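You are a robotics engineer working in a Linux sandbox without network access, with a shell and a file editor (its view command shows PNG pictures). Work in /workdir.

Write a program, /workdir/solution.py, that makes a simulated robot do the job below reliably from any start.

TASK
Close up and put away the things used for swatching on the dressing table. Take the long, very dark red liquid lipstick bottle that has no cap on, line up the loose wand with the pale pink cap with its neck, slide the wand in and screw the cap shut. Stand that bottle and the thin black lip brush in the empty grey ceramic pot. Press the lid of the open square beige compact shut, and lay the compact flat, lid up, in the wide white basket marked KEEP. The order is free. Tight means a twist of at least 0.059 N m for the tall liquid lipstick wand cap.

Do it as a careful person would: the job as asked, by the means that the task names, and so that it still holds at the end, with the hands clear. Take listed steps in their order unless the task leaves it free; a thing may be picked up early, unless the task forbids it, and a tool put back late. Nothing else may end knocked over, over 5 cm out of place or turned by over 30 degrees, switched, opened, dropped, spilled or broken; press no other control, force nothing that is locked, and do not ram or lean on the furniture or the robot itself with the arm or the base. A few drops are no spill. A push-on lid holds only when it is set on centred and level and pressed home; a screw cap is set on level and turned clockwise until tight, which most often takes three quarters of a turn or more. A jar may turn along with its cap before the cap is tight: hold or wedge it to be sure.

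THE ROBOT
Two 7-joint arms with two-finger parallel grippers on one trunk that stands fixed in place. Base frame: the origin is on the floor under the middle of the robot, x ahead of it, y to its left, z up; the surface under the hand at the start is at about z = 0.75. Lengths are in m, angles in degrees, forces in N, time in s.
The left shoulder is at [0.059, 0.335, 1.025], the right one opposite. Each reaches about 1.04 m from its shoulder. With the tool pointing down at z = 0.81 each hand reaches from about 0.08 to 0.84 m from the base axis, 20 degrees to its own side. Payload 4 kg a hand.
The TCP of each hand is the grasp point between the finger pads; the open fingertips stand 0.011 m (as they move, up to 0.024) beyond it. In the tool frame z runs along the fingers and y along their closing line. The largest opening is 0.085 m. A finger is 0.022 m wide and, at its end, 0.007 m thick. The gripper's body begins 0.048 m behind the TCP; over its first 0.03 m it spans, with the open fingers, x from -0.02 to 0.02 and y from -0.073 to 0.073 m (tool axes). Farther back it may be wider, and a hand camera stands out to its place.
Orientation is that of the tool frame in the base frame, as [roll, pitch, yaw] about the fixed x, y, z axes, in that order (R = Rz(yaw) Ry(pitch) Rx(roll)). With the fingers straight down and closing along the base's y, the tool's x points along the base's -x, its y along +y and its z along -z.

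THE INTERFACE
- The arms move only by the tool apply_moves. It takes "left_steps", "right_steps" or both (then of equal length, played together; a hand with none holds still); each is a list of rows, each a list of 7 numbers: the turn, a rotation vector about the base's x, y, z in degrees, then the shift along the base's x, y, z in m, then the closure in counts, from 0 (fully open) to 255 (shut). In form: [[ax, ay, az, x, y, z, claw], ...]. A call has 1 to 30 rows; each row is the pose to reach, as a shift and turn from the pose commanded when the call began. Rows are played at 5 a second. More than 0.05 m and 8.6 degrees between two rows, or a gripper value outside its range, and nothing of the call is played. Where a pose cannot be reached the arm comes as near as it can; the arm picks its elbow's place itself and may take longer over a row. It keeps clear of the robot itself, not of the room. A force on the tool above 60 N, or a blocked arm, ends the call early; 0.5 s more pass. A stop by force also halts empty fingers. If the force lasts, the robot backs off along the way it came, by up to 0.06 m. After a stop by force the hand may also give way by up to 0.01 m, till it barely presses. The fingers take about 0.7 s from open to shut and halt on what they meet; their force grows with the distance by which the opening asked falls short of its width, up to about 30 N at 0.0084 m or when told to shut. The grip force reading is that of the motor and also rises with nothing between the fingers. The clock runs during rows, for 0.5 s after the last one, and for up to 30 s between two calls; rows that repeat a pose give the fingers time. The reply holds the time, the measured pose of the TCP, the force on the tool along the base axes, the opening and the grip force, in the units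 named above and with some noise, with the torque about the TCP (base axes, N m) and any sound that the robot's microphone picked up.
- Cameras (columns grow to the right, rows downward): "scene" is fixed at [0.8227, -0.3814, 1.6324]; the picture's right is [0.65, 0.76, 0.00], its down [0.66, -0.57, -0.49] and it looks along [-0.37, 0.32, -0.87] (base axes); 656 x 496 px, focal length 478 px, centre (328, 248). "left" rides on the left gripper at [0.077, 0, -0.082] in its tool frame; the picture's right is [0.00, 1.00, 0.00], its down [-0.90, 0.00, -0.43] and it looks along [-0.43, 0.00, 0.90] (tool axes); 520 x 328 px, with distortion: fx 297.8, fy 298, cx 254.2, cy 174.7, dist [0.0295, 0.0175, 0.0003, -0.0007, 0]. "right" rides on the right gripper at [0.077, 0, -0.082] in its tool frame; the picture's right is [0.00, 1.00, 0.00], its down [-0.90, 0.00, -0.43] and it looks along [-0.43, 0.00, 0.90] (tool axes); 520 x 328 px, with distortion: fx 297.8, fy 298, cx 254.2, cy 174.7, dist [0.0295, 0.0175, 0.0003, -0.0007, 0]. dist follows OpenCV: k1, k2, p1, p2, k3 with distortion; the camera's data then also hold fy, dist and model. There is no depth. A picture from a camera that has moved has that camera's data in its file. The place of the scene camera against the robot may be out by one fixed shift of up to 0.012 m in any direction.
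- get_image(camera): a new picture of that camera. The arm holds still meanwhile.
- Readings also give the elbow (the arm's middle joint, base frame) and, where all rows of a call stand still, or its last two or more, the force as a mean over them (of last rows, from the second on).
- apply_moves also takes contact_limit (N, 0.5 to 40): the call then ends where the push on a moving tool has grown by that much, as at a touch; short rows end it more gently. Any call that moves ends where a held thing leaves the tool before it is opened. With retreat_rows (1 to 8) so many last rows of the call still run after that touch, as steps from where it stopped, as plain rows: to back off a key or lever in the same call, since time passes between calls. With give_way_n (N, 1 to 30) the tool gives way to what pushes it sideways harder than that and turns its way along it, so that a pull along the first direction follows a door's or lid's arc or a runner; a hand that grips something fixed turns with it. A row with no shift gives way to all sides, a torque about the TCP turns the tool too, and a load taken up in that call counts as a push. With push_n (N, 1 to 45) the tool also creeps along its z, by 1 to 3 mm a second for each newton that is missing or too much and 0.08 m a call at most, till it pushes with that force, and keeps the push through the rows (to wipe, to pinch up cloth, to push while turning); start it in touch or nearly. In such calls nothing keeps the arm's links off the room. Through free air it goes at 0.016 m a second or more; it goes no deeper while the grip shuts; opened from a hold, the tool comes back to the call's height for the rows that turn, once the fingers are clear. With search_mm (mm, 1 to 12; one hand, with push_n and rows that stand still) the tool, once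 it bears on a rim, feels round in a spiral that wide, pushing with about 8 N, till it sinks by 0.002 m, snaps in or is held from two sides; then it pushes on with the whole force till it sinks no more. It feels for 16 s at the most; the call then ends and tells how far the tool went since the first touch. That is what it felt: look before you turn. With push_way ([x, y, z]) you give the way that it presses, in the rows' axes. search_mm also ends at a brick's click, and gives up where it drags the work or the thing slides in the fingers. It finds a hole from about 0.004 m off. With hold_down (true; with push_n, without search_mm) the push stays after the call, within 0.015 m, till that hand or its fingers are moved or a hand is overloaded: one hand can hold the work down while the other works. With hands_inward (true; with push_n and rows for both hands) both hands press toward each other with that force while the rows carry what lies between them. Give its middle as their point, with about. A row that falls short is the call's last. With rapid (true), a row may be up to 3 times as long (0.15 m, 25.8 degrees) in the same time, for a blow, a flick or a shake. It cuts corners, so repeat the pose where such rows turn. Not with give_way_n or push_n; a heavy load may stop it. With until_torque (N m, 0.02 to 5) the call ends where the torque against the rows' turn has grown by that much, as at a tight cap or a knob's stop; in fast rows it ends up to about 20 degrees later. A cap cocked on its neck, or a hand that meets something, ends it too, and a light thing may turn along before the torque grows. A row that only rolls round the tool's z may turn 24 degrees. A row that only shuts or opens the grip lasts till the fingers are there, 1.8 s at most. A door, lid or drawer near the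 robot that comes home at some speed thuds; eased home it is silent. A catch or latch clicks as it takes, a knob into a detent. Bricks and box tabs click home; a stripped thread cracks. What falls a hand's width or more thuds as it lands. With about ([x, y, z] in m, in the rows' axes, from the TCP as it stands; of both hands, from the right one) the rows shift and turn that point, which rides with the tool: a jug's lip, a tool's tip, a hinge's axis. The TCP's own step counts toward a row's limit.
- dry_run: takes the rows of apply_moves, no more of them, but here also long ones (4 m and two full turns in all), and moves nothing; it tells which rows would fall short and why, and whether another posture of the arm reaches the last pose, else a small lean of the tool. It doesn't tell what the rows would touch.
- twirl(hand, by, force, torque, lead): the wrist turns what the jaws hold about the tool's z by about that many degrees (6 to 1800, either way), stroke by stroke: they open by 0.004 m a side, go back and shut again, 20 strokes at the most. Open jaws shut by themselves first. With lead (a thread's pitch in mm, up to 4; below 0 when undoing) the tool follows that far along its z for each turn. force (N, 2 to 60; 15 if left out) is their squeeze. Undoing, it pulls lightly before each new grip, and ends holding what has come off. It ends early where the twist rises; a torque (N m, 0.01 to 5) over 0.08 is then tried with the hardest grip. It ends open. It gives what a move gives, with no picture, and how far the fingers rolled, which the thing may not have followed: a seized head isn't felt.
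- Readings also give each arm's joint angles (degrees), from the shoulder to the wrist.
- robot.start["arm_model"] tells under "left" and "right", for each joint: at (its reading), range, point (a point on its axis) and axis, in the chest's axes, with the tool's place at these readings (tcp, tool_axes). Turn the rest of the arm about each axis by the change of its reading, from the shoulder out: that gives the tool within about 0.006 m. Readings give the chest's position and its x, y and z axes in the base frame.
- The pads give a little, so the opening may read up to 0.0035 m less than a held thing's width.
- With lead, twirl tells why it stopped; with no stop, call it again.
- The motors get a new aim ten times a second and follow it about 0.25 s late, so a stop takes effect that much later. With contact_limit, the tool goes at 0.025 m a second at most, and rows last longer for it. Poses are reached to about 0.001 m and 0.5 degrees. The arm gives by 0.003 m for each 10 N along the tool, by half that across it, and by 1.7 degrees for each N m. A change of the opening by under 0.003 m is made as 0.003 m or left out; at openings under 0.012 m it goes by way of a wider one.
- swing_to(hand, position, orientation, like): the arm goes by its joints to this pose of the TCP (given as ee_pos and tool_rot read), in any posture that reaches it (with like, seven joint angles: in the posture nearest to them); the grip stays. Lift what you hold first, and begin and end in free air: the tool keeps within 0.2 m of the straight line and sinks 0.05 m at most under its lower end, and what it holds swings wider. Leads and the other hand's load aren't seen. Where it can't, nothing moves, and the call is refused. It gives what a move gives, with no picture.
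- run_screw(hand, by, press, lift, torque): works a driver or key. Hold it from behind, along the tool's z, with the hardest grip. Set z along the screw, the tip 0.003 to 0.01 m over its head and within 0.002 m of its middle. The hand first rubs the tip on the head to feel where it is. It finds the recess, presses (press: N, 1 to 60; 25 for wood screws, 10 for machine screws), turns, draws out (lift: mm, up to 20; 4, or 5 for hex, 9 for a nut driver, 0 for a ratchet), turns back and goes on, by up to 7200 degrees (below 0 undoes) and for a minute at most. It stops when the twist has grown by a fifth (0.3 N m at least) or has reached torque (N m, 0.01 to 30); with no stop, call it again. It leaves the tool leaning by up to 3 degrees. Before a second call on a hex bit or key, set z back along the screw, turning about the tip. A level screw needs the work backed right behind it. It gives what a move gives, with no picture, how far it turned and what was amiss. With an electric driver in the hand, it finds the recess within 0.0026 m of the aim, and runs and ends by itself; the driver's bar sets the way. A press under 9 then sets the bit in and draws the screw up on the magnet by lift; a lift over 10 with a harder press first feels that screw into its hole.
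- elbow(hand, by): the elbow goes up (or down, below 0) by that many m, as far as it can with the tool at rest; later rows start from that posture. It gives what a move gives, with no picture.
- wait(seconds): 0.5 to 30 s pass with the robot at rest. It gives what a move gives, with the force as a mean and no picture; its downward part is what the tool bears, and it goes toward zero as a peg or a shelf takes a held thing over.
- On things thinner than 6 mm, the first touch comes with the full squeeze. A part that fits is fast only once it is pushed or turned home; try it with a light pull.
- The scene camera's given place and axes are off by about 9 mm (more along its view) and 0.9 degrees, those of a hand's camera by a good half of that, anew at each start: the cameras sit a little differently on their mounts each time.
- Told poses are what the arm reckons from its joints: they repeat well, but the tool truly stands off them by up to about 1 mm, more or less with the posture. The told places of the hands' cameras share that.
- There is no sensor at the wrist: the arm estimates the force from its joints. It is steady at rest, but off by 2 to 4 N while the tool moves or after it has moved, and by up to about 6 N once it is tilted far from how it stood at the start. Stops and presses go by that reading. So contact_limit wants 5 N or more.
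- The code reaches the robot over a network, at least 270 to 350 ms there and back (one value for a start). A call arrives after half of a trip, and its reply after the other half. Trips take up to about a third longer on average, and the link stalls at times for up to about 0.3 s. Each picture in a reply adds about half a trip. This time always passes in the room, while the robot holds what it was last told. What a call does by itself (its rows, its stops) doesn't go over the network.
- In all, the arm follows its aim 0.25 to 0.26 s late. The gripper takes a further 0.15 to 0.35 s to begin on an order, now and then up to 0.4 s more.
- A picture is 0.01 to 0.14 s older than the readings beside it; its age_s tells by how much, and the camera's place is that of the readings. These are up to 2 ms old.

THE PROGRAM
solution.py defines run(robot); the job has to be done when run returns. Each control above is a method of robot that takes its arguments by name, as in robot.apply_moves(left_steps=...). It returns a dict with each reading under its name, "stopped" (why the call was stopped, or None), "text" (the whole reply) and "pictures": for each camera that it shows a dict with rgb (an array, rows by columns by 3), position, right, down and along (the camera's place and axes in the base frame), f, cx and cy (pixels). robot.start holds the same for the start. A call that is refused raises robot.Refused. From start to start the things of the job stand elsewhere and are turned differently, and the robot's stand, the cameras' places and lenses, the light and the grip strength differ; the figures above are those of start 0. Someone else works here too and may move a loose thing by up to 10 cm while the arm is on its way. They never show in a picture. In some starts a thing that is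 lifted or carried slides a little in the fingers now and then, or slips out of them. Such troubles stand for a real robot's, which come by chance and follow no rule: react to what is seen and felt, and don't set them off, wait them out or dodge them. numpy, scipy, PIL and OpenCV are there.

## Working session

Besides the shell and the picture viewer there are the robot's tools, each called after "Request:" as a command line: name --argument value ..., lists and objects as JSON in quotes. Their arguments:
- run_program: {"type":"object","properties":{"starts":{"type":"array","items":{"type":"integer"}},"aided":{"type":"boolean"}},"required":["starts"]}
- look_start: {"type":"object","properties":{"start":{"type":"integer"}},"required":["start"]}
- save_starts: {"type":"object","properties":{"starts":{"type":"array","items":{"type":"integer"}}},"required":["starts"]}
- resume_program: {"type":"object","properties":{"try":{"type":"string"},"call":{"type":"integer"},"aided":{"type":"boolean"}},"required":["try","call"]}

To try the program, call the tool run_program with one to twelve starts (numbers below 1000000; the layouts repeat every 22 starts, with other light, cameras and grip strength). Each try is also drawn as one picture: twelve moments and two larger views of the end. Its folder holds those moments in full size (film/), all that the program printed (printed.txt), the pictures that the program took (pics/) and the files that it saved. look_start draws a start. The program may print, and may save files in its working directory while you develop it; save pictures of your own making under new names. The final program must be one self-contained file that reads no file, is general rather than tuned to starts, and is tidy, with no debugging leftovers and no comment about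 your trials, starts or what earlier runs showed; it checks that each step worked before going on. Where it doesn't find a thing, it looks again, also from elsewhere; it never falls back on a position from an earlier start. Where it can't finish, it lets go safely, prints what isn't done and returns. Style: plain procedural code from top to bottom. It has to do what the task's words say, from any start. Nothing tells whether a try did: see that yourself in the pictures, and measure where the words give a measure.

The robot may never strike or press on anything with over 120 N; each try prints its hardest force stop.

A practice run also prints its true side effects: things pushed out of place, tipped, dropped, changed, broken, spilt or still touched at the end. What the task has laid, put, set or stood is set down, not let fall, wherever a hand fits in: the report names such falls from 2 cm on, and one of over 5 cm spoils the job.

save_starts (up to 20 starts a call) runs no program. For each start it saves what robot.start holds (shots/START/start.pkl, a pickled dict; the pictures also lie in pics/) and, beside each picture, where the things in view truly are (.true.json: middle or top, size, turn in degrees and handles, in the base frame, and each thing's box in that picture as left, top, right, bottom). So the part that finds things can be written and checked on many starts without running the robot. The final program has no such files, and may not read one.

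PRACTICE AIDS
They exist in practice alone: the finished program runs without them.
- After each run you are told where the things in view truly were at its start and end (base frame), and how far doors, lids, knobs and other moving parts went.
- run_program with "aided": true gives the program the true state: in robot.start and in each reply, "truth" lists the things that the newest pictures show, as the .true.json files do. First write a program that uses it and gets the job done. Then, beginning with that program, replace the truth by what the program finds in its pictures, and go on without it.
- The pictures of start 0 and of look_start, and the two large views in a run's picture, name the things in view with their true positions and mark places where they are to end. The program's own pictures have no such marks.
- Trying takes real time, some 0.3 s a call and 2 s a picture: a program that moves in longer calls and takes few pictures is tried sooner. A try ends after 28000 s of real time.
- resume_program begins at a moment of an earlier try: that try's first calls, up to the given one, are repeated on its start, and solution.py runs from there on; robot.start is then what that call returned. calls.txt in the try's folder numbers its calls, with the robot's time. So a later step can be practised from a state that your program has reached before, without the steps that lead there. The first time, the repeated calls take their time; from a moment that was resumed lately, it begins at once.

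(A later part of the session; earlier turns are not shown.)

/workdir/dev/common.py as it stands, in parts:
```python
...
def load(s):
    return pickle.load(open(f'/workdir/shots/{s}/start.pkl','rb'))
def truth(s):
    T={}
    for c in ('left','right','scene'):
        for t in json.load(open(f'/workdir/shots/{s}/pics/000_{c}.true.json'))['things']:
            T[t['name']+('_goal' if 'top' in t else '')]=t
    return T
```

```bash
cd /workdir; cat dev/v1.py; cat dev/common.py; cat dev/mont.py; cat dev/kin.py; cat dev/e2.py; cat dev/e6.py
```

```text
from common import *
from scipy.spatial.transform import Rotation
from scipy.optimize import minimize
from mont import mont
def project(view, pts):
    c = (np.asarray(pts) - view["position"]) @ view["axes"]
    x, y = np.moveaxis(c[..., :2] / np.maximum(c[..., 2:], 0.005), -1, 0)
    k1, k2, p1, p2, k3 = view["dist"]
    r2 = np.minimum(x * x + y * y, 2.0)
    g = 1 + r2 * (k1 + r2 * (k2 + r2 * k3))
    return np.stack([view["cx"] + view["f"] * (x * g + 2 * p1 * x * y + p2 * (r2 + 2 * x * x)), view["cy"] + view["fy"] * (y * g + p1 * (r2 + 2 * y * y) + 2 * p2 * x * y)], -1)
def tool_view(pic,S,hand):
    p=np.array(S[hand+'_ee_pos']);R=Rotation.from_euler('xyz',S[hand+'_tool_rot'],degrees=True).as_matrix()
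    return dict(pic,position=R.T@(pic['position']-p),axes=R.T@np.column_stack([pic['right'],pic['down'],pic['along']]))
def sample(img,px):
    from scipy.ndimage import map_coordinates
    return map_coordinates(img,[px[...,1],px[...,0]],order=1,mode='nearest')
def tip(w): return np.interp(w,[0,.018,.035,.05,.065,.085],[.024,.0243,.0232,.0212,.018,.011])
def edges(w):
    t=tip(w);E=[]
    for s in (-1,1):
        for z in np.linspace(t-0.005,t-0.02,10): E.append(([-0.011,s*w/2,z],[0,0,s]))
        for x in np.linspace(-0.006,0.006,10): E.append(([x,s*w/2,t],[s,0,0]))
        for a in np.radians([15,30,45,60,75]):
            E.append(([-0.007-0.004*np.sin(a),s*w/2,t-0.004+0.004*np.cos(a)],[s*np.cos(a),0,s*np.sin(a)]))
    return np.array([e[0] for e in E]),np.array([e[1] for e in E])
if __name__=='__main__':
    ims=[]
    for n in ('f0','f120','f200'):
        d=pickle.load(open(f'../runs/003_start0/{n}.pkl','rb')); v=tool_view(d['pic'],d['S'],'right'); w=d['S']['right_grip_width']
        print(v['position'],v['axes'].T.round(4).tolist())
        g=cv2.GaussianBlur(v['rgb'].mean(2).astype('f4'),(0,0),1)
        P,T=edges(w)
        def score(sh,dl):
            a=project(v,P-sh[...,None,:]);t=project(v,P+1e-4*T-sh[...,None,:])-a;t/=np.linalg.norm(t,axis=-1,keepdims=True);nn=np.stack([t[...,1],-t[...,0]],-1)
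            return (sample(g,a+dl*nn)-sample(g,a-dl*nn)).mean(-1)
        G=np.stack(np.meshgrid(*[np.arange(-0.012,0.0121,0.001)]*3),-1).reshape(-1,3)
        s=score(G,3);sh=G[s.argmax()]
        sh=minimize(lambda q:-score(q/1e3,1),sh*1e3,method='Nelder-Mead').x/1e3;print(sh,s.max(),s.min())
        im=cv2.resize(v['rgb'][:,:,::-1],None,fx=4,fy=4,interpolation=cv2.INTER_CUBIC)
        t=tip(w);X=[[0.011,s*(w/2+dy),z] for s in(-1,1) for dy in (0,0.0075) for z in (t-0.004,t-0.02,t-0.0375)]
        for q in project(v,np.vstack([P,X])-sh): cv2.circle(im,tuple(np.round(q*4+1.5).astype(int)),2,(0,0,255),-1)
        ims.append(im[840:,200:1900])
    mont(ims,1,'m.png')
import json,pickle,numpy as np,cv2
def load(s):
    return pickle.load(open(f'/workdir/shots/{s}/start.pkl','rb'))
def truth(s):
    T={}
    for c in ('left','right','scene'):
        for t in json.load(open(f'/workdir/shots/{s}/pics/000_{c}.true.json'))['things']:
            T[t['name']+('_goal' if 'top' in t else '')]=t
    return T
import sys,pickle,cv2,numpy as np,glob
def mont(ims,cols,out,sc=1):
    h=max(i.shape[0] for i in ims); w=max(i.shape[1] for i in ims)
    rows=(len(ims)+cols-1)//cols
    M=np.zeros((rows*h,cols*w,3),np.uint8)
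    for k,i in enumerate(ims):
        if i.ndim==2: i=np.dstack([i]*3)
        M[k//cols*h:k//cols*h+i.shape[0],k%cols*w:k%cols*w+i.shape[1]]=i
    if sc!=1: M=cv2.resize(M,None,fx=sc,fy=sc,interpolation=cv2.INTER_CUBIC if sc>1 else cv2.INTER_AREA)
    cv2.imwrite(out,M)
if __name__=='__main__':
    d=sys.argv[1]; cols=int(sys.argv[2]); sc=float(sys.argv[3]); ims=[]
    for n in sys.argv[4:]:
        g=glob.glob(f'{d}/**/{n}.pkl',recursive=True)
        if g: im=pickle.load(open(g[0],'rb'))['pic']['rgb'][:,:,::-1].copy()
        else: im=cv2.imread(sorted(glob.glob(f'{d}/pics/{n}*.png'))[0])
        cv2.putText(im,n,(5,25),0,0.6,(0,255,255),1); ims.append(im)
    mont(ims,cols,'/workdir/dev/m.png',sc)
ARM = {}

def arm_pose(hand, joints):
    """The tool's place and axes and the 6 x 7 Jacobian at these joint angles (radians)."""
    model = ARM[hand]
    rot, shift = np.eye(3), np.array(S["chest position"], float)
    points, axes = [], []
    for point, axis, angle in zip(model["point"], model["axis"], joints - np.radians(model["at"])):
        points.append(rot @ point + shift)
        axes.append(rot @ axis)
        step = cv2.Rodrigues(unit(axis) * angle)[0]
        rot, shift = rot @ step, shift + rot @ (point - step @ point)
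    tcp = rot @ model["tcp"] + shift
    jacobian = np.vstack([np.cross(axes, tcp - np.array(points)).T, np.transpose(axes)])
    return tcp, rot @ np.transpose(model["tool_axes"]), jacobian

def posture(hand, p, R, seed=None):
    """Joint angles with the elbow up for this pose, and their least distance from a joint's end."""
    low, high = np.radians(ARM[hand]["range"]).T
    side = 1 if hand == "left" else -1
    best = (None, -1.0)
    wrist = p - 0.31 * R[:, 2] - ARM[hand]["point"][1]
    heading = -side * np.arctan2(wrist[1], wrist[0])
    seeds = [np.radians(seed)] if seed is not None else [np.array([heading, 0.7, -0.2, 1.5, 0, b, r]) for b in (1.0, -0.6) for r in (0, 2.2, -2.2)]
    for q in seeds:
        for _ in range(40):
            tcp, axes, J = arm_pose(hand, q)
            err = np.r_[p - tcp, 0.3 * cv2.Rodrigues(R @ axes.T)[0].ravel()]
            J[3:] *= 0.3
            inv = J.T @ np.linalg.inv(J @ J.T + 1e-3 * np.eye(6) * (0.02 + 10 * np.linalg.norm(err)))
            rel = (2 * q - low - high) / (high - low)
            pull = -0.3 * rel ** 7
            pull[2] -= 0.3 * (q[2] + 0.3)
            dq = inv @ err + (pull - np.linalg.pinv(J) @ J @ pull)
            q = np.clip(q + dq * min(1, 0.5 / np.abs(dq).max()), low, high)
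        margin = np.degrees(np.minimum(q - low, high - q).min())
        if np.linalg.norm(err) < 0.002 and margin > best[1] + 3:
            best = (np.degrees(q), margin)
    return best
def show(r):
    print({k: v for k, v in r.items() if k not in ("text", "pictures", "truth") and not any(s in k for s in ("ee_pos", "tool_rot", "ft_", "grip_", "joint angles", "elbow", "chest"))})

def run(robot):
    note(robot.start)
    T = dict(truth())
    r = robot.dry_run(right_steps=[[0,0,-60,0,0,0,0],[0,0,-120,0,0,0,0],[0,0,-120,0.5,0,0,0]]); print(r)
    r = robot.dry_run(right_steps=[[0,0,60,0,0,0,0],[0,0,120,0,0,0,0],[0,0,200,0.,0,0,0]]); print(r)
    c = np.array(T["blush compact"]["centre"]); piv = np.array(T["blush compact lid"]["pivot"])
    f = unit((c - piv) * [1, 1, 0]); s = np.cross(UP, f)
    x = max((f, -f, s, -s), key=lambda v: v @ [-0.7, -0.7, 0])
    R = frame(-UP, x)
    half = 0.011 if abs(x @ f) > 0.5 else 0.007
    move(robot, "left", [0.4, 0.35, 1.0])
    CLAW["right"] = 255
    def tip(a, rho=0.058):
        a = np.radians(a)
        return piv + rho * (np.cos(a) * f + np.sin(a) * UP) + 0.005 * (-np.sin(a) * f + np.cos(a) * UP) - half * f + 0.024 * UP
    move(robot, "right", tip(97) + 0.06 * UP, R)
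    snap(robot, "right", "a0"); print(truth()["blush compact"], truth()["blush compact lid"])
    move(robot, "right", tip(97), R)
    for a in (80, 70, 55, 40, 25, 10):
        show(move(robot, "right", tip(a), R, step=0.005))
        print(truth()["blush compact"], truth()["blush compact lid"]["now"])
    for k in range(3):
        show(move(robot, "right", pose("right")[0] - 0.02 * UP, R, step=0.002, contact_limit=6))
        print(truth()["blush compact"], truth()["blush compact lid"]["now"])
    move(robot, "right", tip(10) + 0.05 * UP, R)
    move(robot, "right", c + 0.09 * UP, R)
    snap(robot, "right", "a1"); print(truth()["blush compact"], truth()["blush compact lid"])
    # table touch
    move(robot, "right", [0.5, -0.15, 0.85], R)
    for cl in (255, 200, 150, 60, 0):
        grip(robot, "right", cl)
        move(robot, "right", [0.5, -0.15, 0.782], R)
        show(move(robot, "right", [0.5, -0.15, 0.755], R, step=0.001, contact_limit=5))
        move(robot, "right", [0.5, -0.15, 0.79], R)
    for d in (0.0005, 0.0005, 0.001, -0.0005, -0.0005, -0.002, 0.005, 0, 0):
        move(robot, "right", pose("right")[0] + d, R)
def both(robot, tag, u, secs=1.0):
    note(robot.wait(seconds=secs))
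    out = []
    for h in ("left", "right"):
        p, R = pose(h); F = np.array(S[h + "_ft_force"]); T = np.array(S[h + "_ft_torque"])
        out += [h, F, "axT", round(T @ u, 3)]
    t = truth(); a, b = t["tall liquid lipstick wand cap"], t["tall liquid lipstick"]
    print(tag, *out, "| cap", a["yaw"], a["tilt"], "bot", b["yaw"], b["tilt"], "d", round((np.array(a["centre"]) - b["centre"]) @ u, 4))
def direction(e, az):
    e, az = np.radians([e, az]); return np.array([np.cos(e) * np.cos(az), np.cos(e) * np.sin(az), np.sin(e)])
def run(robot):
    note(robot.start); CLAW.update(left=claw(0.03), right=255); X = np.array([1.0, 0, 0])
    p, R = pose("right"); u = R[:, 0]
    N = p + R @ [0, 0, 0.0165]; N = N + u * ((np.array(truth()["tall liquid lipstick"]["centre"]) - N) @ u + 0.046)
    R = frame(-u, turn(UP, 10) @ X)
    for tq in [0.075] * 6 + [0.1, 0.15, 0.2, 0.3, 0.45, 0.7]:
        CLAW["left"] = claw(0.03)
        note(robot.apply_moves(left_steps=rows(pose("left"), course("left", pose("left"), (N + 0.022 * u, R)), claw(0.03))))
        r = note(robot.twirl(hand="left", by=120, force=15, lead=2.0, torque=tq))
        print(tq, r["stopped"], extra(r), S["left_joint angles"], np.round(R.T @ (pose("left")[0] - N), 4), S["time"]); both(robot, "   ", u)
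    move(robot, "left", N + 0.07 * u, R); snap(robot, "right", f"Rz")
```

View /workdir/start0/pics/000_scene.png

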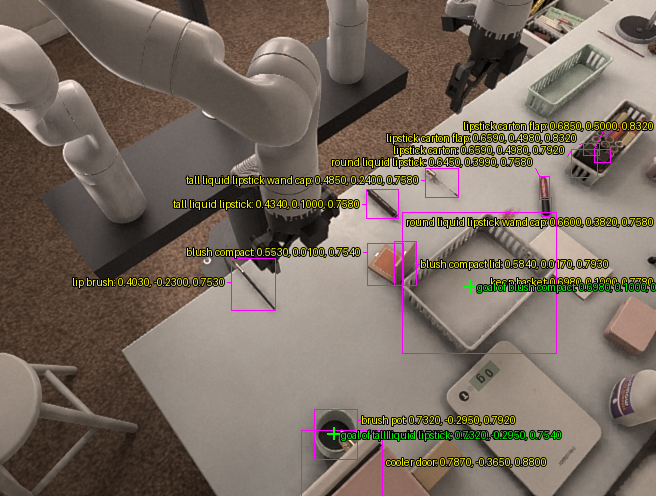

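```bash
cd /workdir; python3 dev/mont.py runs/003_start0 3 1 sv_l sv_r wand bottle brush compact pot f0 f255; cat dev/tab.py; cd dev; python3 -c "
from common import *
T=truth(0)
for k,v in T.items(): print(k,v)
"
```

```text
from common import *
for s in range(24):
    T=truth(s); d=load(s)
    print('==',s, d['left_ee_pos'],d['right_ee_pos'],d['chest position'], d['pictures']['scene']['position'])
    for n in ['tall liquid lipstick','tall liquid lipstick wand cap','lip brush','brush pot','blush compact','blush compact lid','keep basket']:
        t=T.get(n)
        if t is None: print('   MISSING',n); continue
        print('  ',n,{k:v for k,v in t.items() if k not in('name','box','foot_top_z','shut_open','moves')})
    if s<3: print(list(T))
lip brush {'name': 'lip brush', 'centre': [0.403, -0.23, 0.753], 'size': [0.007, 0.007, 0.148], 'yaw': -90.0, 'tilt': 90, 'foot_top_z': [0.75, 0.757], 'box': [231, 258, 275, 310]}
brush pot_goal {'name': 'brush pot', 'top': [0.732, -0.295, 0.754], 'size': [0.04, 0.04], 'yaw': 94.0}
tall liquid lipstick {'name': 'tall liquid lipstick', 'centre': [0.434, 0.1, 0.758], 'size': [0.017, 0.017, 0.092], 'yaw': -90.0, 'tilt': 90, 'foot_top_z': [0.75, 0.767], 'box': [366, 189, 398, 218]}
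blush compact lid {'name': 'blush compact lid', 'centre': [0.584, 0.017, 0.793], 'handles': [[0.578, 0.015, 0.826]], 'moves': 'turns', 'axis': [-0.21, 0.98, 0.0], 'pivot': [0.586, 0.017, 0.759], 'now': 80.0, 'shut_open': [0.0, 135.0], 'box': [394, 241, 416, 285]}
blush compact {'name': 'blush compact', 'centre': [0.553, 0.01, 0.754], 'size': [0.068, 0.068, 0.009], 'yaw': -78.0, 'tilt': 0, 'foot_top_z': [0.75, 0.759], 'box': [367, 243, 403, 285]}
keep basket_goal {'name': 'keep basket', 'top': [0.698, 0.1, 0.752], 'size': [0.234, 0.154], 'yaw': -90.0}
tall liquid lipstick wand cap {'name': 'tall liquid lipstick wand cap', 'centre': [0.485, 0.24, 0.758], 'size': [0.017, 0.017, 0.094], 'yaw': -90.0, 'tilt': 90, 'foot_top_z': [0.75, 0.767], 'box': [425, 168, 458, 197]}
brush pot {'name': 'brush pot', 'centre': [0.732, -0.295, 0.792], 'size': [0.066, 0.066, 0.085], 'yaw': 94.0, 'tilt': 0, 'foot_top_z': [0.75, 0.835], 'box': [314, 409, 357, 459]}
cooler door {'name': 'cooler door', 'centre': [0.787, -0.365, 0.88], 'handles': [[0.75, -0.299, 0.885]], 'moves': 'turns', 'axis': [0.0, 0.0, 1.0], 'pivot': [0.788, -0.455, 0.85], 'now': 0.0, 'shut_open': [0.0, 115.0], 'box': [301, 430, 382, 496]}
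round liquid lipstick {'name': 'round liquid lipstick', 'centre': [0.645, 0.399, 0.758], 'size': [0.017, 0.017, 0.066], 'yaw': -139.0, 'tilt': 90, 'foot_top_z': [0.748, 0.768], 'box': [539, 176, 549, 199]}
round liquid lipstick wand cap {'name': 'round liquid lipstick wand cap', 'centre': [0.66, 0.382, 0.758], 'size': [0.017, 0.017, 0.086], 'yaw': -139.0, 'tilt': 90, 'foot_top_z': [0.748, 0.768], 'box': [541, 197, 551, 216]}
keep basket {'name': 'keep basket', 'centre': [0.698, 0.1, 0.778], 'size': [0.256, 0.176, 0.056], 'yaw': -90.0, 'tilt': 0, 'foot_top_z': [0.75, 0.806], 'handles': [[0.698, 0.225, 0.804], [0.698, -0.025, 0.804]], 'box': [402, 212, 556, 353]}
lipstick carton flap {'name': 'lipstick carton flap', 'centre': [0.685, 0.5, 0.832], 'handles': [[0.673, 0.499, 0.832]], 'moves': 'turns', 'axis': [-0.07, 1.0, 0.0], 'pivot': [0.698, 0.501, 0.832], 'now': -0.0, 'shut_open': [0.0, 170.0], 'box': [594, 149, 610, 162]}
lipstick carton {'name': 'lipstick carton', 'centre': [0.659, 0.498, 0.792], 'size': [0.024, 0.024, 0.078], 'yaw': -86.0, 'tilt': 0, 'foot_top_z': [0.752, 0.831], 'box': [571, 149, 597, 177]}
clear-topped lipstick cap {'name': 'clear-topped lipstick cap', 'centre': [0.649, 0.52, 0.803], 'size': [0.019, 0.019, 0.047], 'yaw': -86.0, 'tilt': 0, 'foot_top_z': [0.779, 0.826]}
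```

View /workdir/dev/m.png

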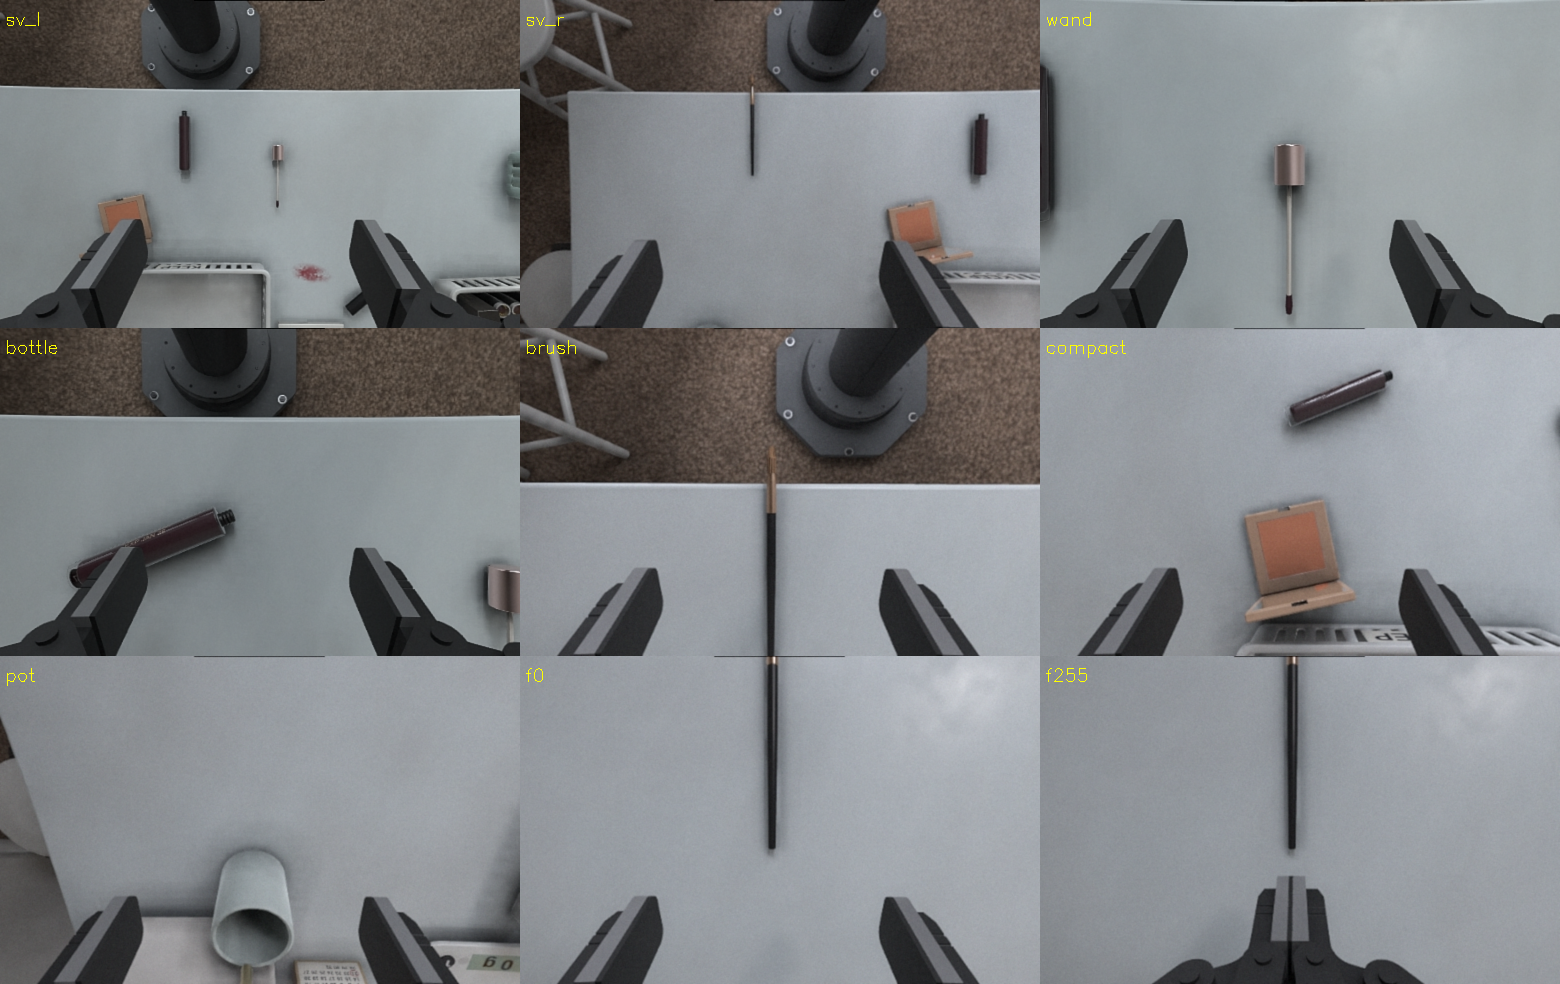

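```bash
mkdir -p /workdir/src; cd /workdir/src; cat > a_motion.py <<'EOF'
"""Close the compact and the liquid lipstick, and put them and the lip brush away."""
import itertools

import cv2
import numpy as np
from scipy.optimize import minimize
from scipy.spatial.transform import Rotation

AHEAD, LEFT, UP = np.eye(3)
SIDE = {"left": 1, "right": -1}
TABLE = 0.75
WIDEST = 0.085
UPPER_ARM, FOREARM, WRIST_TO_TCP = 0.421, 0.314, 0.31

COMPACT_HALF, COMPACT_BASE, COMPACT_SHUT = 0.034, 0.009, 0.015
BASKET_HALF, BASKET_HEIGHT = (0.128, 0.088), 0.056
POT_RADIUS, POT_BORE, POT_HEIGHT, POT_FLOOR = 0.033, 0.029, 0.085, 0.004
LENGTH = {"bottle": 0.092, "wand": 0.094, "capped bottle": 0.107, "brush": 0.148}
RADIUS = {"bottle": 0.0085, "wand": 0.0085, "capped bottle": 0.0085, "brush": 0.0035}

readings = {}   # the robot's newest readings
openings = {}   # hand -> the opening that its fingers are told to keep
mounts = {}     # hand -> true less told place of its camera, in the tool frame
places = {}     # thing on the table -> (point, direction) as last seen


# ---------------------------------------------------------------- geometry

def unit(v):
    v = np.asarray(v, float)
    return v / np.maximum(np.linalg.norm(v, axis=-1, keepdims=True), 1e-12)


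def heading(azimuth, elevation=0.0):
    a, e = np.radians([azimuth, elevation])
    return np.array([np.cos(e) * np.cos(a), np.cos(e) * np.sin(a), np.sin(e)])


def azimuth_of(v):
    return np.degrees(np.arctan2(v[1], v[0]))


def angle_between(a, b):
    return np.degrees(np.arccos(np.clip(unit(a) @ unit(b), -1, 1)))


def turn(axis, degrees):
    return cv2.Rodrigues(unit(axis) * np.radians(degrees))[0]


def frame(z, x):
    """Axes with this z, and with x as near as may be to the given one."""
    z = unit(z)
    x = unit(x - z * np.dot(x, z))
    return np.column_stack([x, np.cross(z, x), z])


def rectangle(half_x, half_y, z, count=20):
    t = np.linspace(-1, 1, count)
    sides = [(t, t * 0 + s) for s in (-1, 1)] + [(t * 0 + s, t) for s in (-1, 1)]
    return np.vstack([np.column_stack([x * half_x, y * half_y, t * 0 + z]) for x, y in sides])


def circle(radius, z, count=36):
    a = np.linspace(0, 2 * np.pi, count, endpoint=False)
    return np.column_stack([radius * np.cos(a), radius * np.sin(a), a * 0 + z])


def placed(points, place):
    """Points of a thing on the table, from its own axes into the base frame."""
    return place[0] + points @ frame(UP, place[1]).T


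# ---------------------------------------------------------------- arms and grippers

def note(reply):
    readings.update(reply)
    return reply


def pose(hand):
    axes = Rotation.from_euler("xyz", readings[hand + "_tool_rot"], degrees=True).as_matrix()
    return np.array(readings[hand + "_ee_pos"], float), axes


def shoulder(hand):
    return np.array(readings["chest position"]) + [0.059, 0.335 * SIDE[hand], 0]


def fingertip(opening):
    """How far the fingertips stand beyond the TCP."""
    return np.interp(opening, [0, 0.018, 0.035, 0.05, 0.065, WIDEST], [0.024, 0.0243, 0.0232, 0.0212, 0.018, 0.011])


def lean_and_yaw(hand, p, axes):
    """The tool's lean from straight down, its yaw, and the yaw at the middle of the wrist's range."""
    lean = unit(np.cross(-UP, axes[:, 2])) * np.radians(angle_between(-UP, axes[:, 2]))
    yaw = azimuth_of(cv2.Rodrigues(-lean)[0] @ axes[:, 0])
    middle = azimuth_of(p - 0.15 * axes[:, 2] - shoulder(hand)) - 25 * SIDE[hand]
    return lean, middle + (yaw - middle + 180) % 360 - 180, middle


def strain(hand, p, axes):
    """How awkward a pose is for the arm: near 0 at ease, 1 at the end of a joint's range."""
    arm = p - WRIST_TO_TCP * axes[:, 2] - shoulder(hand)
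    span = np.linalg.norm(arm)
    droop = np.arccos(np.clip((span ** 2 + FOREARM ** 2 - UPPER_ARM ** 2) / (2 * span * FOREARM), -1, 1))
    forearm = heading(azimuth_of(arm), np.degrees(np.arcsin(arm[2] / span) - droop))
    _, yaw, middle = lean_and_yaw(hand, p, axes)
    return max(abs(span - 0.48) / 0.24, abs(yaw - middle) / 165, angle_between(forearm, axes[:, 2]) / 115) ** 8


def hand_boxes(opening):
    """The hand as boxes (low corner, high corner) in the tool frame, for y >= 0."""
    y, tip = opening / 2, fingertip(opening)
    return np.array([
        [[-0.011, y, tip - 0.04], [0.011, y + 0.008, tip]],
        [[-0.011, y, tip - 0.04], [0.011, y + 0.016, tip - 0.012]],
        [[-0.02, 0, -0.08], [0.02, y + 0.024, tip - 0.04]],
        [[-0.02, 0, -0.09], [0.02, 0.06 + 0.3 * y, -0.045]],
        [[-0.075, 0, -0.14], [0.1, 0.045, -0.065]]])


def outline(name):
    """Points on a thing that the hand has to keep off."""
    if name == "basket":
        points = np.vstack([rectangle(*np.subtract(BASKET_HALF, 0.15 * d), BASKET_HEIGHT - d) for d in (0, 0.02, 0.04)])
    elif name == "pot":
        points = np.vstack([circle(POT_RADIUS, z, 16) for z in np.arange(POT_HEIGHT, 0, -0.02)])
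    elif name in LENGTH:
        points = rectangle(LENGTH[name] / 2, RADIUS[name], 0.003, 10) + AHEAD * LENGTH[name] / 2
    else:
        points = rectangle(COMPACT_HALF, COMPACT_HALF, COMPACT_SHUT, 7)
        if name == "open compact":
            points = np.vstack([points, points[:, ::-1] + [-0.043, 0, 0.042]])
    return placed(points, places[name])


def crowding(p, axes, opening, but):
    """How near the hand comes to the known things but one: 0 from 15 mm off, 1 at a touch, more inside."""
    points = np.vstack([[p + 1]] + [outline(name) for name in places if name != but])
    local = (points - p) @ axes
    local[:, 1] = abs(local[:, 1])
    boxes = hand_boxes(opening)
    beyond = np.maximum(boxes[:, None, 0] - local, local - boxes[:, None, 1])
    gap = (np.linalg.norm(np.maximum(beyond, 0), axis=2) + np.minimum(beyond.max(axis=2), 0)).min()
    return max(0.0, 1 - gap / 0.015) ** 2


def course(hand, start, goal, step):
    """Poses from start to goal that keep the wrist's roll within its range."""
    (lean0, yaw0, _), (lean1, yaw1, _) = lean_and_yaw(hand, *start), lean_and_yaw(hand, *goal)
    if abs(yaw1 - yaw0) > 340:
        yaw1 -= np.copysign(360, yaw1 - yaw0)
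    turning = np.degrees(np.linalg.norm(lean1 - lean0)) + abs(yaw1 - yaw0)
    count = int(np.ceil(max(1, np.linalg.norm(goal[0] - start[0]) / step, turning / 8)))
    return [(start[0] + (goal[0] - start[0]) * t,
             cv2.Rodrigues(lean0 + (lean1 - lean0) * t)[0] @ frame(-UP, heading(yaw0 + (yaw1 - yaw0) * t)))
            for t in np.arange(1, count + 1) / count]


def closure(hand):
    return int(np.clip(round(255 * (1 - openings[hand] / WIDEST)), 0, 255))


def move(robot, hand, p, axes=None, step=0.04, **options):
    """Move the TCP along a straight line; False if something stopped it on the way."""
    start = pose(hand)
    poses = course(hand, start, (p, start[1] if axes is None else axes), step)
    while poses:
        part, poses = poses[:22], poses[22:]
        rows = [[*Rotation.from_matrix(a @ start[1].T).as_rotvec(degrees=True).tolist(),
                 *(q - start[0]).tolist(), closure(hand)] for q, a in part]
        if note(robot.apply_moves(**{hand + "_steps": rows}, **options))["stopped"]:
            return False
        start = part[-1]
    return True


def shift(robot, hand, by, **options):
    return move(robot, hand, pose(hand)[0] + by, **options)


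def travel(robot, hand, p, axes, level=TABLE + 0.13):
    """Go to a pose by way of a level above the things on the table."""
    if pose(hand)[0][2] < level - 0.005:
        shift(robot, hand, UP * (level - pose(hand)[0][2]))
    over = np.array([p[0], p[1], max(p[2], level)])
    return move(robot, hand, over, axes) and (p[2] >= level or move(robot, hand, p, axes))


def set_fingers(robot, hand, opening):
    openings[hand] = opening
    note(robot.apply_moves(**{hand + "_steps": [[0, 0, 0, 0, 0, 0, closure(hand)]]}))


def tilted(along, tilt):
    """Tool axes with x toward a level direction and the fingers leaning that way."""
    return frame(heading(azimuth_of(along), tilt - 90), along)


def table_grip(point, along, tilt, width):
    """The pose at which the pads, this far apart, lie on both sides of a point and just touch the table."""
    axes = tilted(along, tilt)
    sin, cos = axes[2, 0], -axes[2, 2]
    height = fingertip(width) * cos + 0.011 * abs(sin)
    p = point - along * (fingertip(width) * sin - np.clip(0.03 * sin, -0.007, 0.007))
    return np.array([p[0], p[1], TABLE + height]), axes
EOF
cd /workdir/dev; cat > k3.py <<'EOF'
from common import *
exec(open('../src/a_motion.py').read())
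for s in range(22):
    T=truth(s); 
    if s+22<40:
        T2=truth(s+22)
    else: T2={}
    d=load(s); readings.update(d)
    def g(n,k='centre'): return np.round(T[n][k],3) if n in T else None
    pot=g('brush pot'); h=T.get('cooler door',{}).get('handles')
    print(s,'bot',g('tall liquid lipstick'), 'bot+22',T2.get('tall liquid lipstick',{}).get('centre'),'cmp',g('blush compact'),g('blush compact','yaw'),'bas',g('keep basket'),g('keep basket','yaw'),'pot',pot,'handle-pot',None if h is None or pot is None else np.round(np.array(h[0])-pot,3)[:2])
EOF
python3 k3.py
```

```text
0 bot [0.434 0.1   0.758] bot+22 [0.434, 0.1, 0.758] cmp [0.553 0.01  0.754] -78.0 bas [0.698 0.1   0.778] -90.0 pot [ 0.732 -0.295  0.792] handle-pot [ 0.018 -0.004]
1 bot [0.384 0.1   0.758] bot+22 [0.384, 0.1, 0.758] cmp [0.362 0.02  0.754] 147.0 bas [0.588 0.097 0.778] -6.0 pot [ 0.682 -0.093  0.792] handle-pot [ 0.018 -0.206]
2 bot [0.484 0.1   0.758] bot+22 [0.484, 0.1, 0.758] cmp [ 0.566 -0.054  0.754] 2.0 bas [0.748 0.1   0.778] -90.0 pot [ 0.77  -0.283  0.792] handle-pot [ 0.03  -0.016]
3 bot [0.434 0.05  0.758] bot+22 [0.434, 0.05, 0.758] cmp [ 0.441 -0.059  0.754] -20.0 bas [0.658 0.045 0.778] 85.0 pot [ 0.618 -0.145  0.792] handle-pot [ 0.132 -0.204]
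4 bot [0.484 0.15  0.758] bot+22 [0.484, 0.15, 0.758] cmp [ 0.502 -0.065  0.754] -9.0 bas [0.695 0.093 0.778] -98.0 pot [ 0.798 -0.109  0.792] handle-pot [ 0.002 -0.14 ]
5 bot [0.484 0.05  0.758] bot+22 [0.484, 0.05, 0.758] cmp [ 0.595 -0.202  0.754] 149.0 bas [ 0.695 -0.024  0.778] -12.0 pot [ 0.788 -0.206  0.792] handle-pot [ 0.012 -0.143]
6 bot [0.484 0.05  0.758] bot+22 [0.484, 0.05, 0.758] cmp [ 0.478 -0.115  0.754] -111.0 bas [0.663 0.018 0.778] 83.0 pot [ 0.737 -0.309  0.792] handle-pot [ 0.063 -0.04 ]
7 bot [0.484 0.1   0.758] bot+22 [0.484, 0.1, 0.758] cmp [ 0.528 -0.04   0.754] -20.0 bas [0.748 0.1   0.778] -90.0 pot [ 0.698 -0.107  0.792] handle-pot [ 0.102 -0.192]
8 bot [0.384 0.15  0.758] bot+22 [0.384, 0.15, 0.758] cmp [ 0.474 -0.208  0.754] -7.0 bas [0.601 0.103 0.778] 112.0 pot [ 0.7   -0.098  0.792] handle-pot [ 0.    -0.151]
9 bot [0.384 0.1   0.758] bot+22 [0.384, 0.1, 0.758] cmp [ 0.341 -0.02   0.754] -117.0 bas [0.648 0.1   0.778] -90.0 pot [ 0.598 -0.114  0.792] handle-pot [ 0.102 -0.185]
10 bot [0.434 0.1   0.758] bot+22 [0.434, 0.1, 0.758] cmp [ 0.388 -0.083  0.754] -39.0 bas [0.643 0.119 0.778] -178.0 pot [ 0.689 -0.26   0.792] handle-pot [ 0.061 -0.039]
11 bot [0.384 0.1   0.758] bot+22 [0.384, 0.1, 0.758] cmp [0.342 0.02  0.754] 87.0 bas [0.64  0.05  0.778] -89.0 pot [ 0.57  -0.304  0.792] handle-pot None
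12 bot [0.384 0.15  0.758] bot+22 [0.384, 0.15, 0.758] cmp [ 0.458 -0.075  0.754] 134.0 bas [0.6   0.115 0.778] 8.0 pot [ 0.708 -0.121  0.792] handle-pot [-0.008 -0.128]
13 bot [0.434 0.05  0.758] bot+22 [0.434, 0.05, 0.758] cmp [ 0.49  -0.059  0.754] -121.0 bas [0.651 0.025 0.778] 83.0 pot [ 0.621 -0.237  0.792] handle-pot [ 0.129 -0.112]
14 bot [0.434 0.05  0.758] bot+22 [0.434, 0.05, 0.758] cmp [ 0.497 -0.192  0.754] 63.0 bas [0.698 0.05  0.778] -90.0 pot [ 0.702 -0.358  0.792] handle-pot [0.048 0.009]
15 bot [0.434 0.1   0.758] bot+22 [0.434, 0.1, 0.758] cmp [ 0.479 -0.012  0.754] 36.0 bas [0.698 0.1   0.778] -90.0 pot [ 0.689 -0.232  0.792] handle-pot [ 0.061 -0.067]
16 bot [0.384 0.05  0.758] bot+22 [0.384, 0.05, 0.758] cmp [ 0.557 -0.138  0.754] -87.0 bas [0.648 0.05  0.778] -90.0 pot [ 0.624 -0.283  0.792] handle-pot [ 0.076 -0.066]
17 bot [0.434 0.05  0.758] bot+22 [0.434, 0.05, 0.758] cmp [ 0.378 -0.008  0.754] 1.0 bas [0.654 0.015 0.778] -71.0 pot [ 0.647 -0.215  0.792] handle-pot [ 0.103 -0.134]
18 bot [0.484 0.15  0.758] bot+22 None cmp [ 0.649 -0.124  0.754] 118.0 bas [0.738 0.139 0.778] 82.0 pot [ 0.745 -0.066  0.792] handle-pot None
19 bot [0.434 0.15  0.758] bot+22 None cmp [0.401 0.066 0.754] -94.0 bas None None pot [ 0.71  -0.157  0.792] handle-pot [ 0.04  -0.092]
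20 bot [0.434 0.15  0.758] bot+22 None cmp [ 0.449 -0.081  0.754] 132.0 bas [0.674 0.05  0.778] 100.0 pot [ 0.611 -0.177  0.792] handle-pot [ 0.139 -0.072]
21 bot [0.484 0.1   0.758] bot+22 None cmp [ 0.544 -0.169  0.754] -86.0 bas [0.696 0.066 0.778] 105.0 pot [ 0.786 -0.14   0.792] handle-pot [ 0.014 -0.159]
```

```bash
cd /workdir/dev; cat >> common.py <<'EOF'
def hd(a): return np.array([np.cos(np.radians(a)),np.sin(np.radians(a)),0])
def true_places(T):
    """T: dict by name -> places as the program keeps them."""
    P={}
    def flat(c,z=0.75): return np.array([c[0],c[1],z])
    if 'keep basket' in T: P['basket']=(flat(T['keep basket']['centre']),hd(T['keep basket']['yaw']))
    if 'brush pot' in T: P['pot']=(flat(T['brush pot']['centre']),hd(0))
    if 'blush compact' in T:
        shut='blush compact lid' in T and T['blush compact lid']['now']<20
        P['compact' if shut else 'open compact']=(flat(T['blush compact']['centre']),hd(T['blush compact']['yaw']-90))
    for n,k,L,r,sg in (('bottle','tall liquid lipstick',.092,.0085,1),('wand','tall liquid lipstick wand cap',.094,.0085,-1),('brush','lip brush',.148,.0035,1)):
        if k in T:
            d=sg*hd(T[k]['yaw']-90); P[n]=(flat(T[k]['centre'],.75+r)-d*L/2,d)
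    return P
EOF
cat > k4.py <<'EOF'
from common import *
exec(open('../src/a_motion.py').read())
import time
def compact_plan():
    centre, front = places["compact"]
    plans = []
    for hand, tilt in itertools.product(SIDE, (0, 20, -20)):
        def best(spots, along):
            options=[]
            for (spot,extra), a in itertools.product(spots,(0,90,180,270)):
                p,axes=table_grip(spot, turn(UP, a) @ along, tilt, 0.068)
                options.append((strain(hand,p,axes)+strain(hand,p+.1*UP,axes)+2*crowding(p,axes,.08,"compact")+extra,p,axes,max(strain(hand,p,axes),strain(hand,p+.1*UP,axes)),crowding(p,axes,.08,"compact")))
            return min(options,key=lambda o:o[0])
        take=best([(centre,0)],front)
        lay=best([(placed(np.array([x,y,0]),places['basket']),3*np.hypot(x,2*y)) for x in (-.04,-.02,0,.02,.04) for y in (-.02,0,.02)],places['basket'][1])
        plans.append((take[0]+lay[0]+abs(tilt)/30,hand,tilt,take,lay))
    return min(plans,key=lambda o:o[0])
for s in range(22):
    T=truth(s); readings.update(load(s)); places.clear(); places.update(true_places(T))
    if s==0: print(T['blush compact'],T['blush compact lid'],places['open compact'])
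    if 'basket' not in places: continue
    places['compact']=places.pop('open compact'); t=time.time()
    c,hand,tilt,take,lay=compact_plan()
    print(s,round(c,2),hand,tilt,'take',np.round(take[3:],2),'lay',np.round(lay[3:],2),np.round(lay[1]-places['basket'][0],3),round(time.time()-t,2))
EOF
python3 k4.py
```

```text
{'name': 'blush compact', 'centre': [0.553, 0.01, 0.754], 'size': [0.068, 0.068, 0.009], 'yaw': -78.0, 'tilt': 0, 'foot_top_z': [0.75, 0.759], 'box': [367, 243, 403, 285]} {'name': 'blush compact lid', 'centre': [0.584, 0.017, 0.793], 'handles': [[0.578, 0.015, 0.826]], 'moves': 'turns', 'axis': [-0.21, 0.98, 0.0], 'pivot': [0.586, 0.017, 0.759], 'now': 80.0, 'shut_open': [0.0, 135.0], 'box': [394, 241, 416, 285]} (array([0.553, 0.01 , 0.75 ]), array([-0.9781476 , -0.20791169,  0.        ]))
0 0.38 left 0 take [0.01 0.  ] lay [0.13 0.  ] [-0.02   0.04   0.017] 0.65
1 0.01 left 0 take [0. 0.] lay [0.01 0.  ] [0.    0.    0.017] 0.63
2 0.93 left 20 take [0. 0.] lay [0.08 0.  ] [0.021 0.02  0.02 ] 0.61
3 0.27 left 0 take [0. 0.] lay [0.09 0.  ] [-0.018  0.022  0.017] 0.62
4 0.42 left 0 take [0.01 0.  ] lay [0.16 0.  ] [-0.014  0.042  0.017] 0.62
5 0.55 right 0 take [0.01 0.  ] lay [0.25 0.  ] [-0.043 -0.011  0.017] 0.62
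6 0.42 left 0 take [0.03 0.  ] lay [0.14 0.  ] [-0.015  0.042  0.017] 0.59
7 0.93 left 20 take [0. 0.] lay [0.08 0.  ] [0.021 0.02  0.02 ] 0.61
8 0.59 right 0 take [0. 0.] lay [0.27 0.  ] [-0.004 -0.045  0.017] 0.61
9 0.1 left 0 take [0. 0.] lay [0.07 0.  ] [0.    0.    0.017] 0.63
10 0.06 left 0 take [0. 0.] lay [0.04 0.  ] [0.    0.    0.017] 0.63
11 0.19 left 0 take [0. 0.] lay [0.08 0.  ] [-0.     0.02   0.017] 0.61
12 0.02 left 0 take [0.01 0.  ] lay [0.01 0.  ] [0.    0.    0.017] 0.61
13 0.29 left 0 take [0.01 0.  ] lay [0.08 0.  ] [-0.015  0.042  0.017] 0.61
14 0.84 left 20 take [0.01 0.  ] lay [0.02 0.  ] [0.021 0.02  0.02 ] 0.61
15 0.38 left 0 take [0. 0.] lay [0.13 0.  ] [-0.02   0.04   0.017] 0.61
16 0.57 right 0 take [0. 0.] lay [0.26 0.  ] [-0.02  -0.04   0.017] 0.61
17 0.27 left 0 take [0. 0.] lay [0.07 0.  ] [-0.032  0.031  0.017] 0.62
18 1.6 left 20 take [0.14 0.27] lay [0.03 0.  ] [ 0.021 -0.003  0.02 ] 0.63
20 0.31 left 0 take [0.01 0.  ] lay [0.09 0.  ] [-0.027  0.036  0.017] 0.61
21 0.8 left 20 take [0.03 0.  ] lay [0.06 0.  ] [ 0.    -0.001  0.02 ] 0.62
```

```bash
cd /workdir/src; cat > z_harness.py <<'EOF'


# ======== dev harness
import pickle as _pk, sys as _sys, traceback as _tb, time as _time
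TRUE = {}
_LOG = []
_KEYS = {"tall liquid lipstick": "bot", "tall liquid lipstick wand cap": "wand", "lip brush": "brush", "brush pot": "pot", "blush compact": "cmp", "keep basket": "bas", "blush compact lid": "lid"}
def log(*a):
    with open("log.txt", "a") as f: print(*a, file=f)
def _stack():
    return ">".join(f.name for f in _tb.extract_stack() if f.filename == _stack.__code__.co_filename and f.name not in ("run", "_stack", "call", "<module>", "<listcomp>"))
class _Proxy:
    def __init__(s, robot):
        s._r = robot; s.n = 0; s.Refused = robot.Refused; s.start = robot.start; s.last = {}; s.st = ""
        s._take("start", {}, robot.start)
    def _take(s, name, kw, r):
        for t in r.get("truth") or []:
            if "top" not in t: TRUE[t["name"]] = t
        st = _stack()
        hand = kw.get("hand") or kw.get("camera") or ("left" if "left_steps" in kw else "right")
        if hand == "scene": hand = "right"
        if name == "dry_run":
            log(f"   dry {st} {'SHORT' if any('fall short' in k for k in r) else 'ok'}"); return
        ch = []
        for k, short in _KEYS.items():
            t = TRUE.get(k)
            if t is None: continue
            v = (tuple(t["centre"]), t.get("yaw"), t.get("tilt")) if short != "lid" else t.get("now")
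            if s.last.get(k) != v: ch.append(f"{short}{v}".replace(" ", "")); s.last[k] = v
        ex = {k: v for k, v in r.items() if k not in ("text", "pictures", "truth", "time", "stopped", "arm_model") and not any(x in k for x in ("ee_pos", "tool_rot", "ft_", "grip_", "joint", "elbow", "chest", "stopped in"))}
        if name == "get_image":
            log(f"{s.n:3d} t{r['time']:.0f} PIC {hand} {st}", *ch)
        else:
            log(f"{s.n:3d} t{r['time']:.0f} {'' if name == 'apply_moves' else name} {hand[0]} {st} p{r[hand + '_ee_pos']} F{r[hand + '_ft_force']} w{r[hand + '_grip_width']}/{r[hand + '_grip_force']} j{[int(a) for a in r[hand + '_joint angles']]}".replace(", ", ","), ("STOP:" + r["stopped"][:60]) if r.get("stopped") else "", ex or "", *ch)
        for cam, pic in (r.get("pictures") or {}).items():
            if cam == "scene" and name == "start": continue
            _pk.dump({"pic": pic, "cam": cam, "S": {k: v for k, v in r.items() if k not in ("pictures", "text", "truth", "arm_model")}, "T": dict(TRUE), "stack": st, "places": dict(places), "mounts": dict(mounts), "tag": TAG[0]}, open(f"v{s.n:03d}{cam[0]}.pkl", "wb"))
        s.n += 1
    def __getattr__(s, name):
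        def call(**kw):
            r = getattr(s._r, name)(**kw); s._take(name, kw, r); return r
        return call
TAG = [""]
_run = run
def run(robot):
    t = _time.process_time()
    _run(_Proxy(robot))
    log("END cpu", round(_time.process_time() - t, 1))
EOF
cat > e_collect.py <<'EOF'

def hd(a): return heading(a)
def refresh():
    T=TRUE; P={}
    def flat(c,z=0.75): return np.array([c[0],c[1],z])
    if 'keep basket' in T: P['basket']=(flat(T['keep basket']['centre']),hd(T['keep basket']['yaw']))
    if 'brush pot' in T: P['pot']=(flat(T['brush pot']['centre']),hd(0))
    if 'blush compact' in T:
        shut='blush compact lid' in T and T['blush compact lid']['now']<20
        P['compact' if shut else 'open compact']=(flat(T['blush compact']['centre']),hd(T['blush compact']['yaw']-90))
    for n,k,L,r,sg in (('bottle','tall liquid lipstick',.092,.0085,1),('wand','tall liquid lipstick wand cap',.094,.0085,-1),('brush','lip brush',.148,.0035,1)):
        if k in T:
            d=sg*hd(T[k]['yaw']-90); P[n]=(flat(T[k]['centre'],.75+r)-d*L/2,d)
    places.clear(); places.update(P)

def pic(robot, hand, tag):
    TAG[0] = tag; note(robot.get_image(camera=hand)); refresh()

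def overhead(point, height, azimuth=0):
    axes = tilted(heading(azimuth), 25)
    return np.array([point[0], point[1], TABLE + height]) - axes @ [0.077, 0, -0.082], axes

def ease(hand, p, axes, opening, but):
    return strain(hand, p, axes) + strain(hand, p + .1 * UP, axes) + 2 * crowding(p, axes, opening, but)

def compact_plan():
    centre, front = places["compact"]
    plans = []
    for hand, tilt in itertools.product(SIDE, (0, 20, -20)):
        def best(spots, along):
            options=[]
            for (spot,extra), a in itertools.product(spots,(0,90,180,270)):
                p,axes=table_grip(spot, turn(UP, a) @ along, tilt, 0.068)
                options.append((ease(hand,p,axes,.08,"compact")+extra,p,axes))
            return min(options,key=lambda o:o[0])
        take=best([(centre,0)],front)
        lay=best([(placed(np.array([x,y,0]),places['basket']),3*np.hypot(x,2*y)) for x in (-.04,-.02,0,.02,.04) for y in (-.02,0,.02)],places['basket'][1])
        plans.append((take[0]+lay[0]+abs(tilt)/30,hand,tilt,take[1:],lay[1:]))
    return min(plans,key=lambda o:o[0])

def park(robot, hand):
    travel(robot, hand, np.array([0.42, 0.36 * SIDE[hand], 1.0]), tilted(AHEAD, 0))

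def grab(robot, hand, p, axes, opening, tag):
    openings[hand] = opening
    travel(robot, hand, p + 0.06 * UP, axes); pic(robot, hand, "hover " + tag)
    move(robot, hand, p + 0.008 * UP, axes, step=0.02)
    if opening < 0.05:
        move(robot, hand, p - 0.005 * UP, axes, step=0.002, contact_limit=5)
        move(robot, hand, np.array([p[0], p[1], pose(hand)[0][2] + 0.0015]), axes)
    else:
        move(robot, hand, p + 0.002 * UP, axes, step=0.002, contact_limit=5)
    set_fingers(robot, hand, 0)
    shift(robot, hand, 0.03 * UP, step=0.01); pic(robot, hand, "held " + tag)

def run(robot):
    note(robot.start); openings.update(left=WIDEST, right=WIDEST)
    for hand in SIDE:
        move(robot, hand, *overhead([0.68, 0.17 * SIDE[hand] - 0.03], 0.45)); pic(robot, hand, "far")
        openings[hand] = 0
        move(robot, hand, *overhead([0.45, 0.17 * SIDE[hand]], 0.38)); pic(robot, hand, "near")
        park(robot, hand)
    c, f = places["open compact"]
    places["compact"] = places["open compact"]; del places["open compact"]
    hand = compact_plan()[1]; refresh()
    travel(robot, hand, *overhead(c - 0.02 * AHEAD, 0.26)); pic(robot, hand, "top open compact")
    piv = c - f * 0.034 + UP * 0.009
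    def tip(a, half):
        a = np.radians(a)
        return piv + 0.058 * (np.cos(a) * f + np.sin(a) * UP) + 0.005 * (-np.sin(a) * f + np.cos(a) * UP) - half * f + 0.024 * UP
    opts = [(tilted(turn(UP, a) @ f, 0), 0.011 if a % 180 == 0 else 0.007) for a in (0, 90, 180, 270)]
    R, half = min(opts, key=lambda o: sum(ease(hand, tip(a, o[1]), o[0], 0, "open compact") for a in (97, 10)))
    travel(robot, hand, tip(97, half) + 0.03 * UP, R); pic(robot, hand, "hover open compact")
    c, f = places["open compact"]; piv = c - f * 0.034 + UP * 0.009
    opts = [(tilted(turn(UP, a) @ f, 0), 0.011 if a % 180 == 0 else 0.007) for a in (0, 90, 180, 270)]
    R, half = min(opts, key=lambda o: sum(ease(hand, tip(a, o[1]), o[0], 0, "open compact") for a in (97, 10)))
    travel(robot, hand, tip(97, half), R)
    for a in (80, 65, 50, 35, 20, 10): move(robot, hand, tip(a, half), R, step=0.005)
    shift(robot, hand, -0.02 * UP, step=0.002, contact_limit=6)
    travel(robot, hand, *overhead(c - 0.02 * AHEAD, 0.26)); pic(robot, hand, "top compact")
    _, h2, tilt, take, lay = compact_plan()
    if h2 != hand: park(robot, hand); hand = h2
    grab(robot, hand, *take, 0.082, "compact")
    travel(robot, hand, lay[0] + 0.075 * UP, lay[1], level=0.845); pic(robot, hand, "hover basket")
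    move(robot, hand, lay[0] + 0.012 * UP, step=0.02)
    move(robot, hand, lay[0] - 0.005 * UP, step=0.002, contact_limit=5)
    set_fingers(robot, hand, 0.078)
    shift(robot, hand, 0.1 * UP, step=0.02); pic(robot, hand, "laid compact")
    if hand == "right": park(robot, hand)
    for name, s, tilt, hand in (("wand", 0.008, 15, "left"), ("bottle", 0.04, 0, "right")):
        o, d = places[name]; p, R = table_grip(o + s * d, d, tilt, 0.03); openings[hand] = 0.035
        travel(robot, hand, p + 0.06 * UP, R); pic(robot, hand, "hover " + name)
        if hand == "left": park(robot, hand)
    openings[hand] = 0
    travel(robot, hand, *overhead(places["pot"][0] - 0.07 * AHEAD, 0.30)); pic(robot, hand, "top pot")
    o, d = places["brush"]
    p, R = table_grip(o + 0.08 * d, -d, 0, 0.022); openings[hand] = 0.022
    travel(robot, hand, p + 0.06 * UP, R); pic(robot, hand, "hover brush"); o, d = places["brush"]
    grab(robot, hand, *table_grip(o + 0.08 * d, -d, 0, 0.022), 0.022, "brush")
    spot = np.array([0.47, -0.16, 0.75])
    p, R = table_grip(spot, LEFT, 0, 0.007)
    move(robot, hand, p + 0.02 * UP, R)
    move(robot, hand, p - 0.005 * UP, R, step=0.002, contact_limit=5)
    shift(robot, hand, 0.0015 * UP)
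    set_fingers(robot, hand, 0.02)
    shift(robot, hand, 0.06 * UP); pic(robot, hand, "hover brush")
    o, d = places["brush"]
    grab(robot, hand, *table_grip(o + 0.1 * d, -d, 40, 0.022), 0.022, "brush")
    p, R = pose(hand); local = R.T @ (o + 0.03 * UP - p); local[1] = 0
    pot = places["pot"][0]
    az = azimuth_of(pot - shoulder(hand)) - 35
    R = tilted(heading(az + 180), -50)
    foot = pot + [-0.01, 0.012, POT_HEIGHT + 0.015]
    travel(robot, hand, foot - R @ local - 0.07 * AHEAD, R); pic(robot, hand, "side pot")
    move(robot, hand, foot - R @ local, R); pic(robot, hand, "over pot")
    move(robot, hand, foot - R @ local - 0.105 * UP, R, step=0.004, contact_limit=5); pic(robot, hand, "in pot")
    set_fingers(robot, hand, 0.018)
    shift(robot, hand, -0.06 * R[:, 2], step=0.01)
    travel(robot, hand, *overhead(places["pot"][0] - 0.07 * AHEAD, 0.32), level=0.95); pic(robot, hand, "full pot")
EOF
cat a_motion.py e_collect.py z_harness.py > ../solution.py
```

```text
(no output)
```

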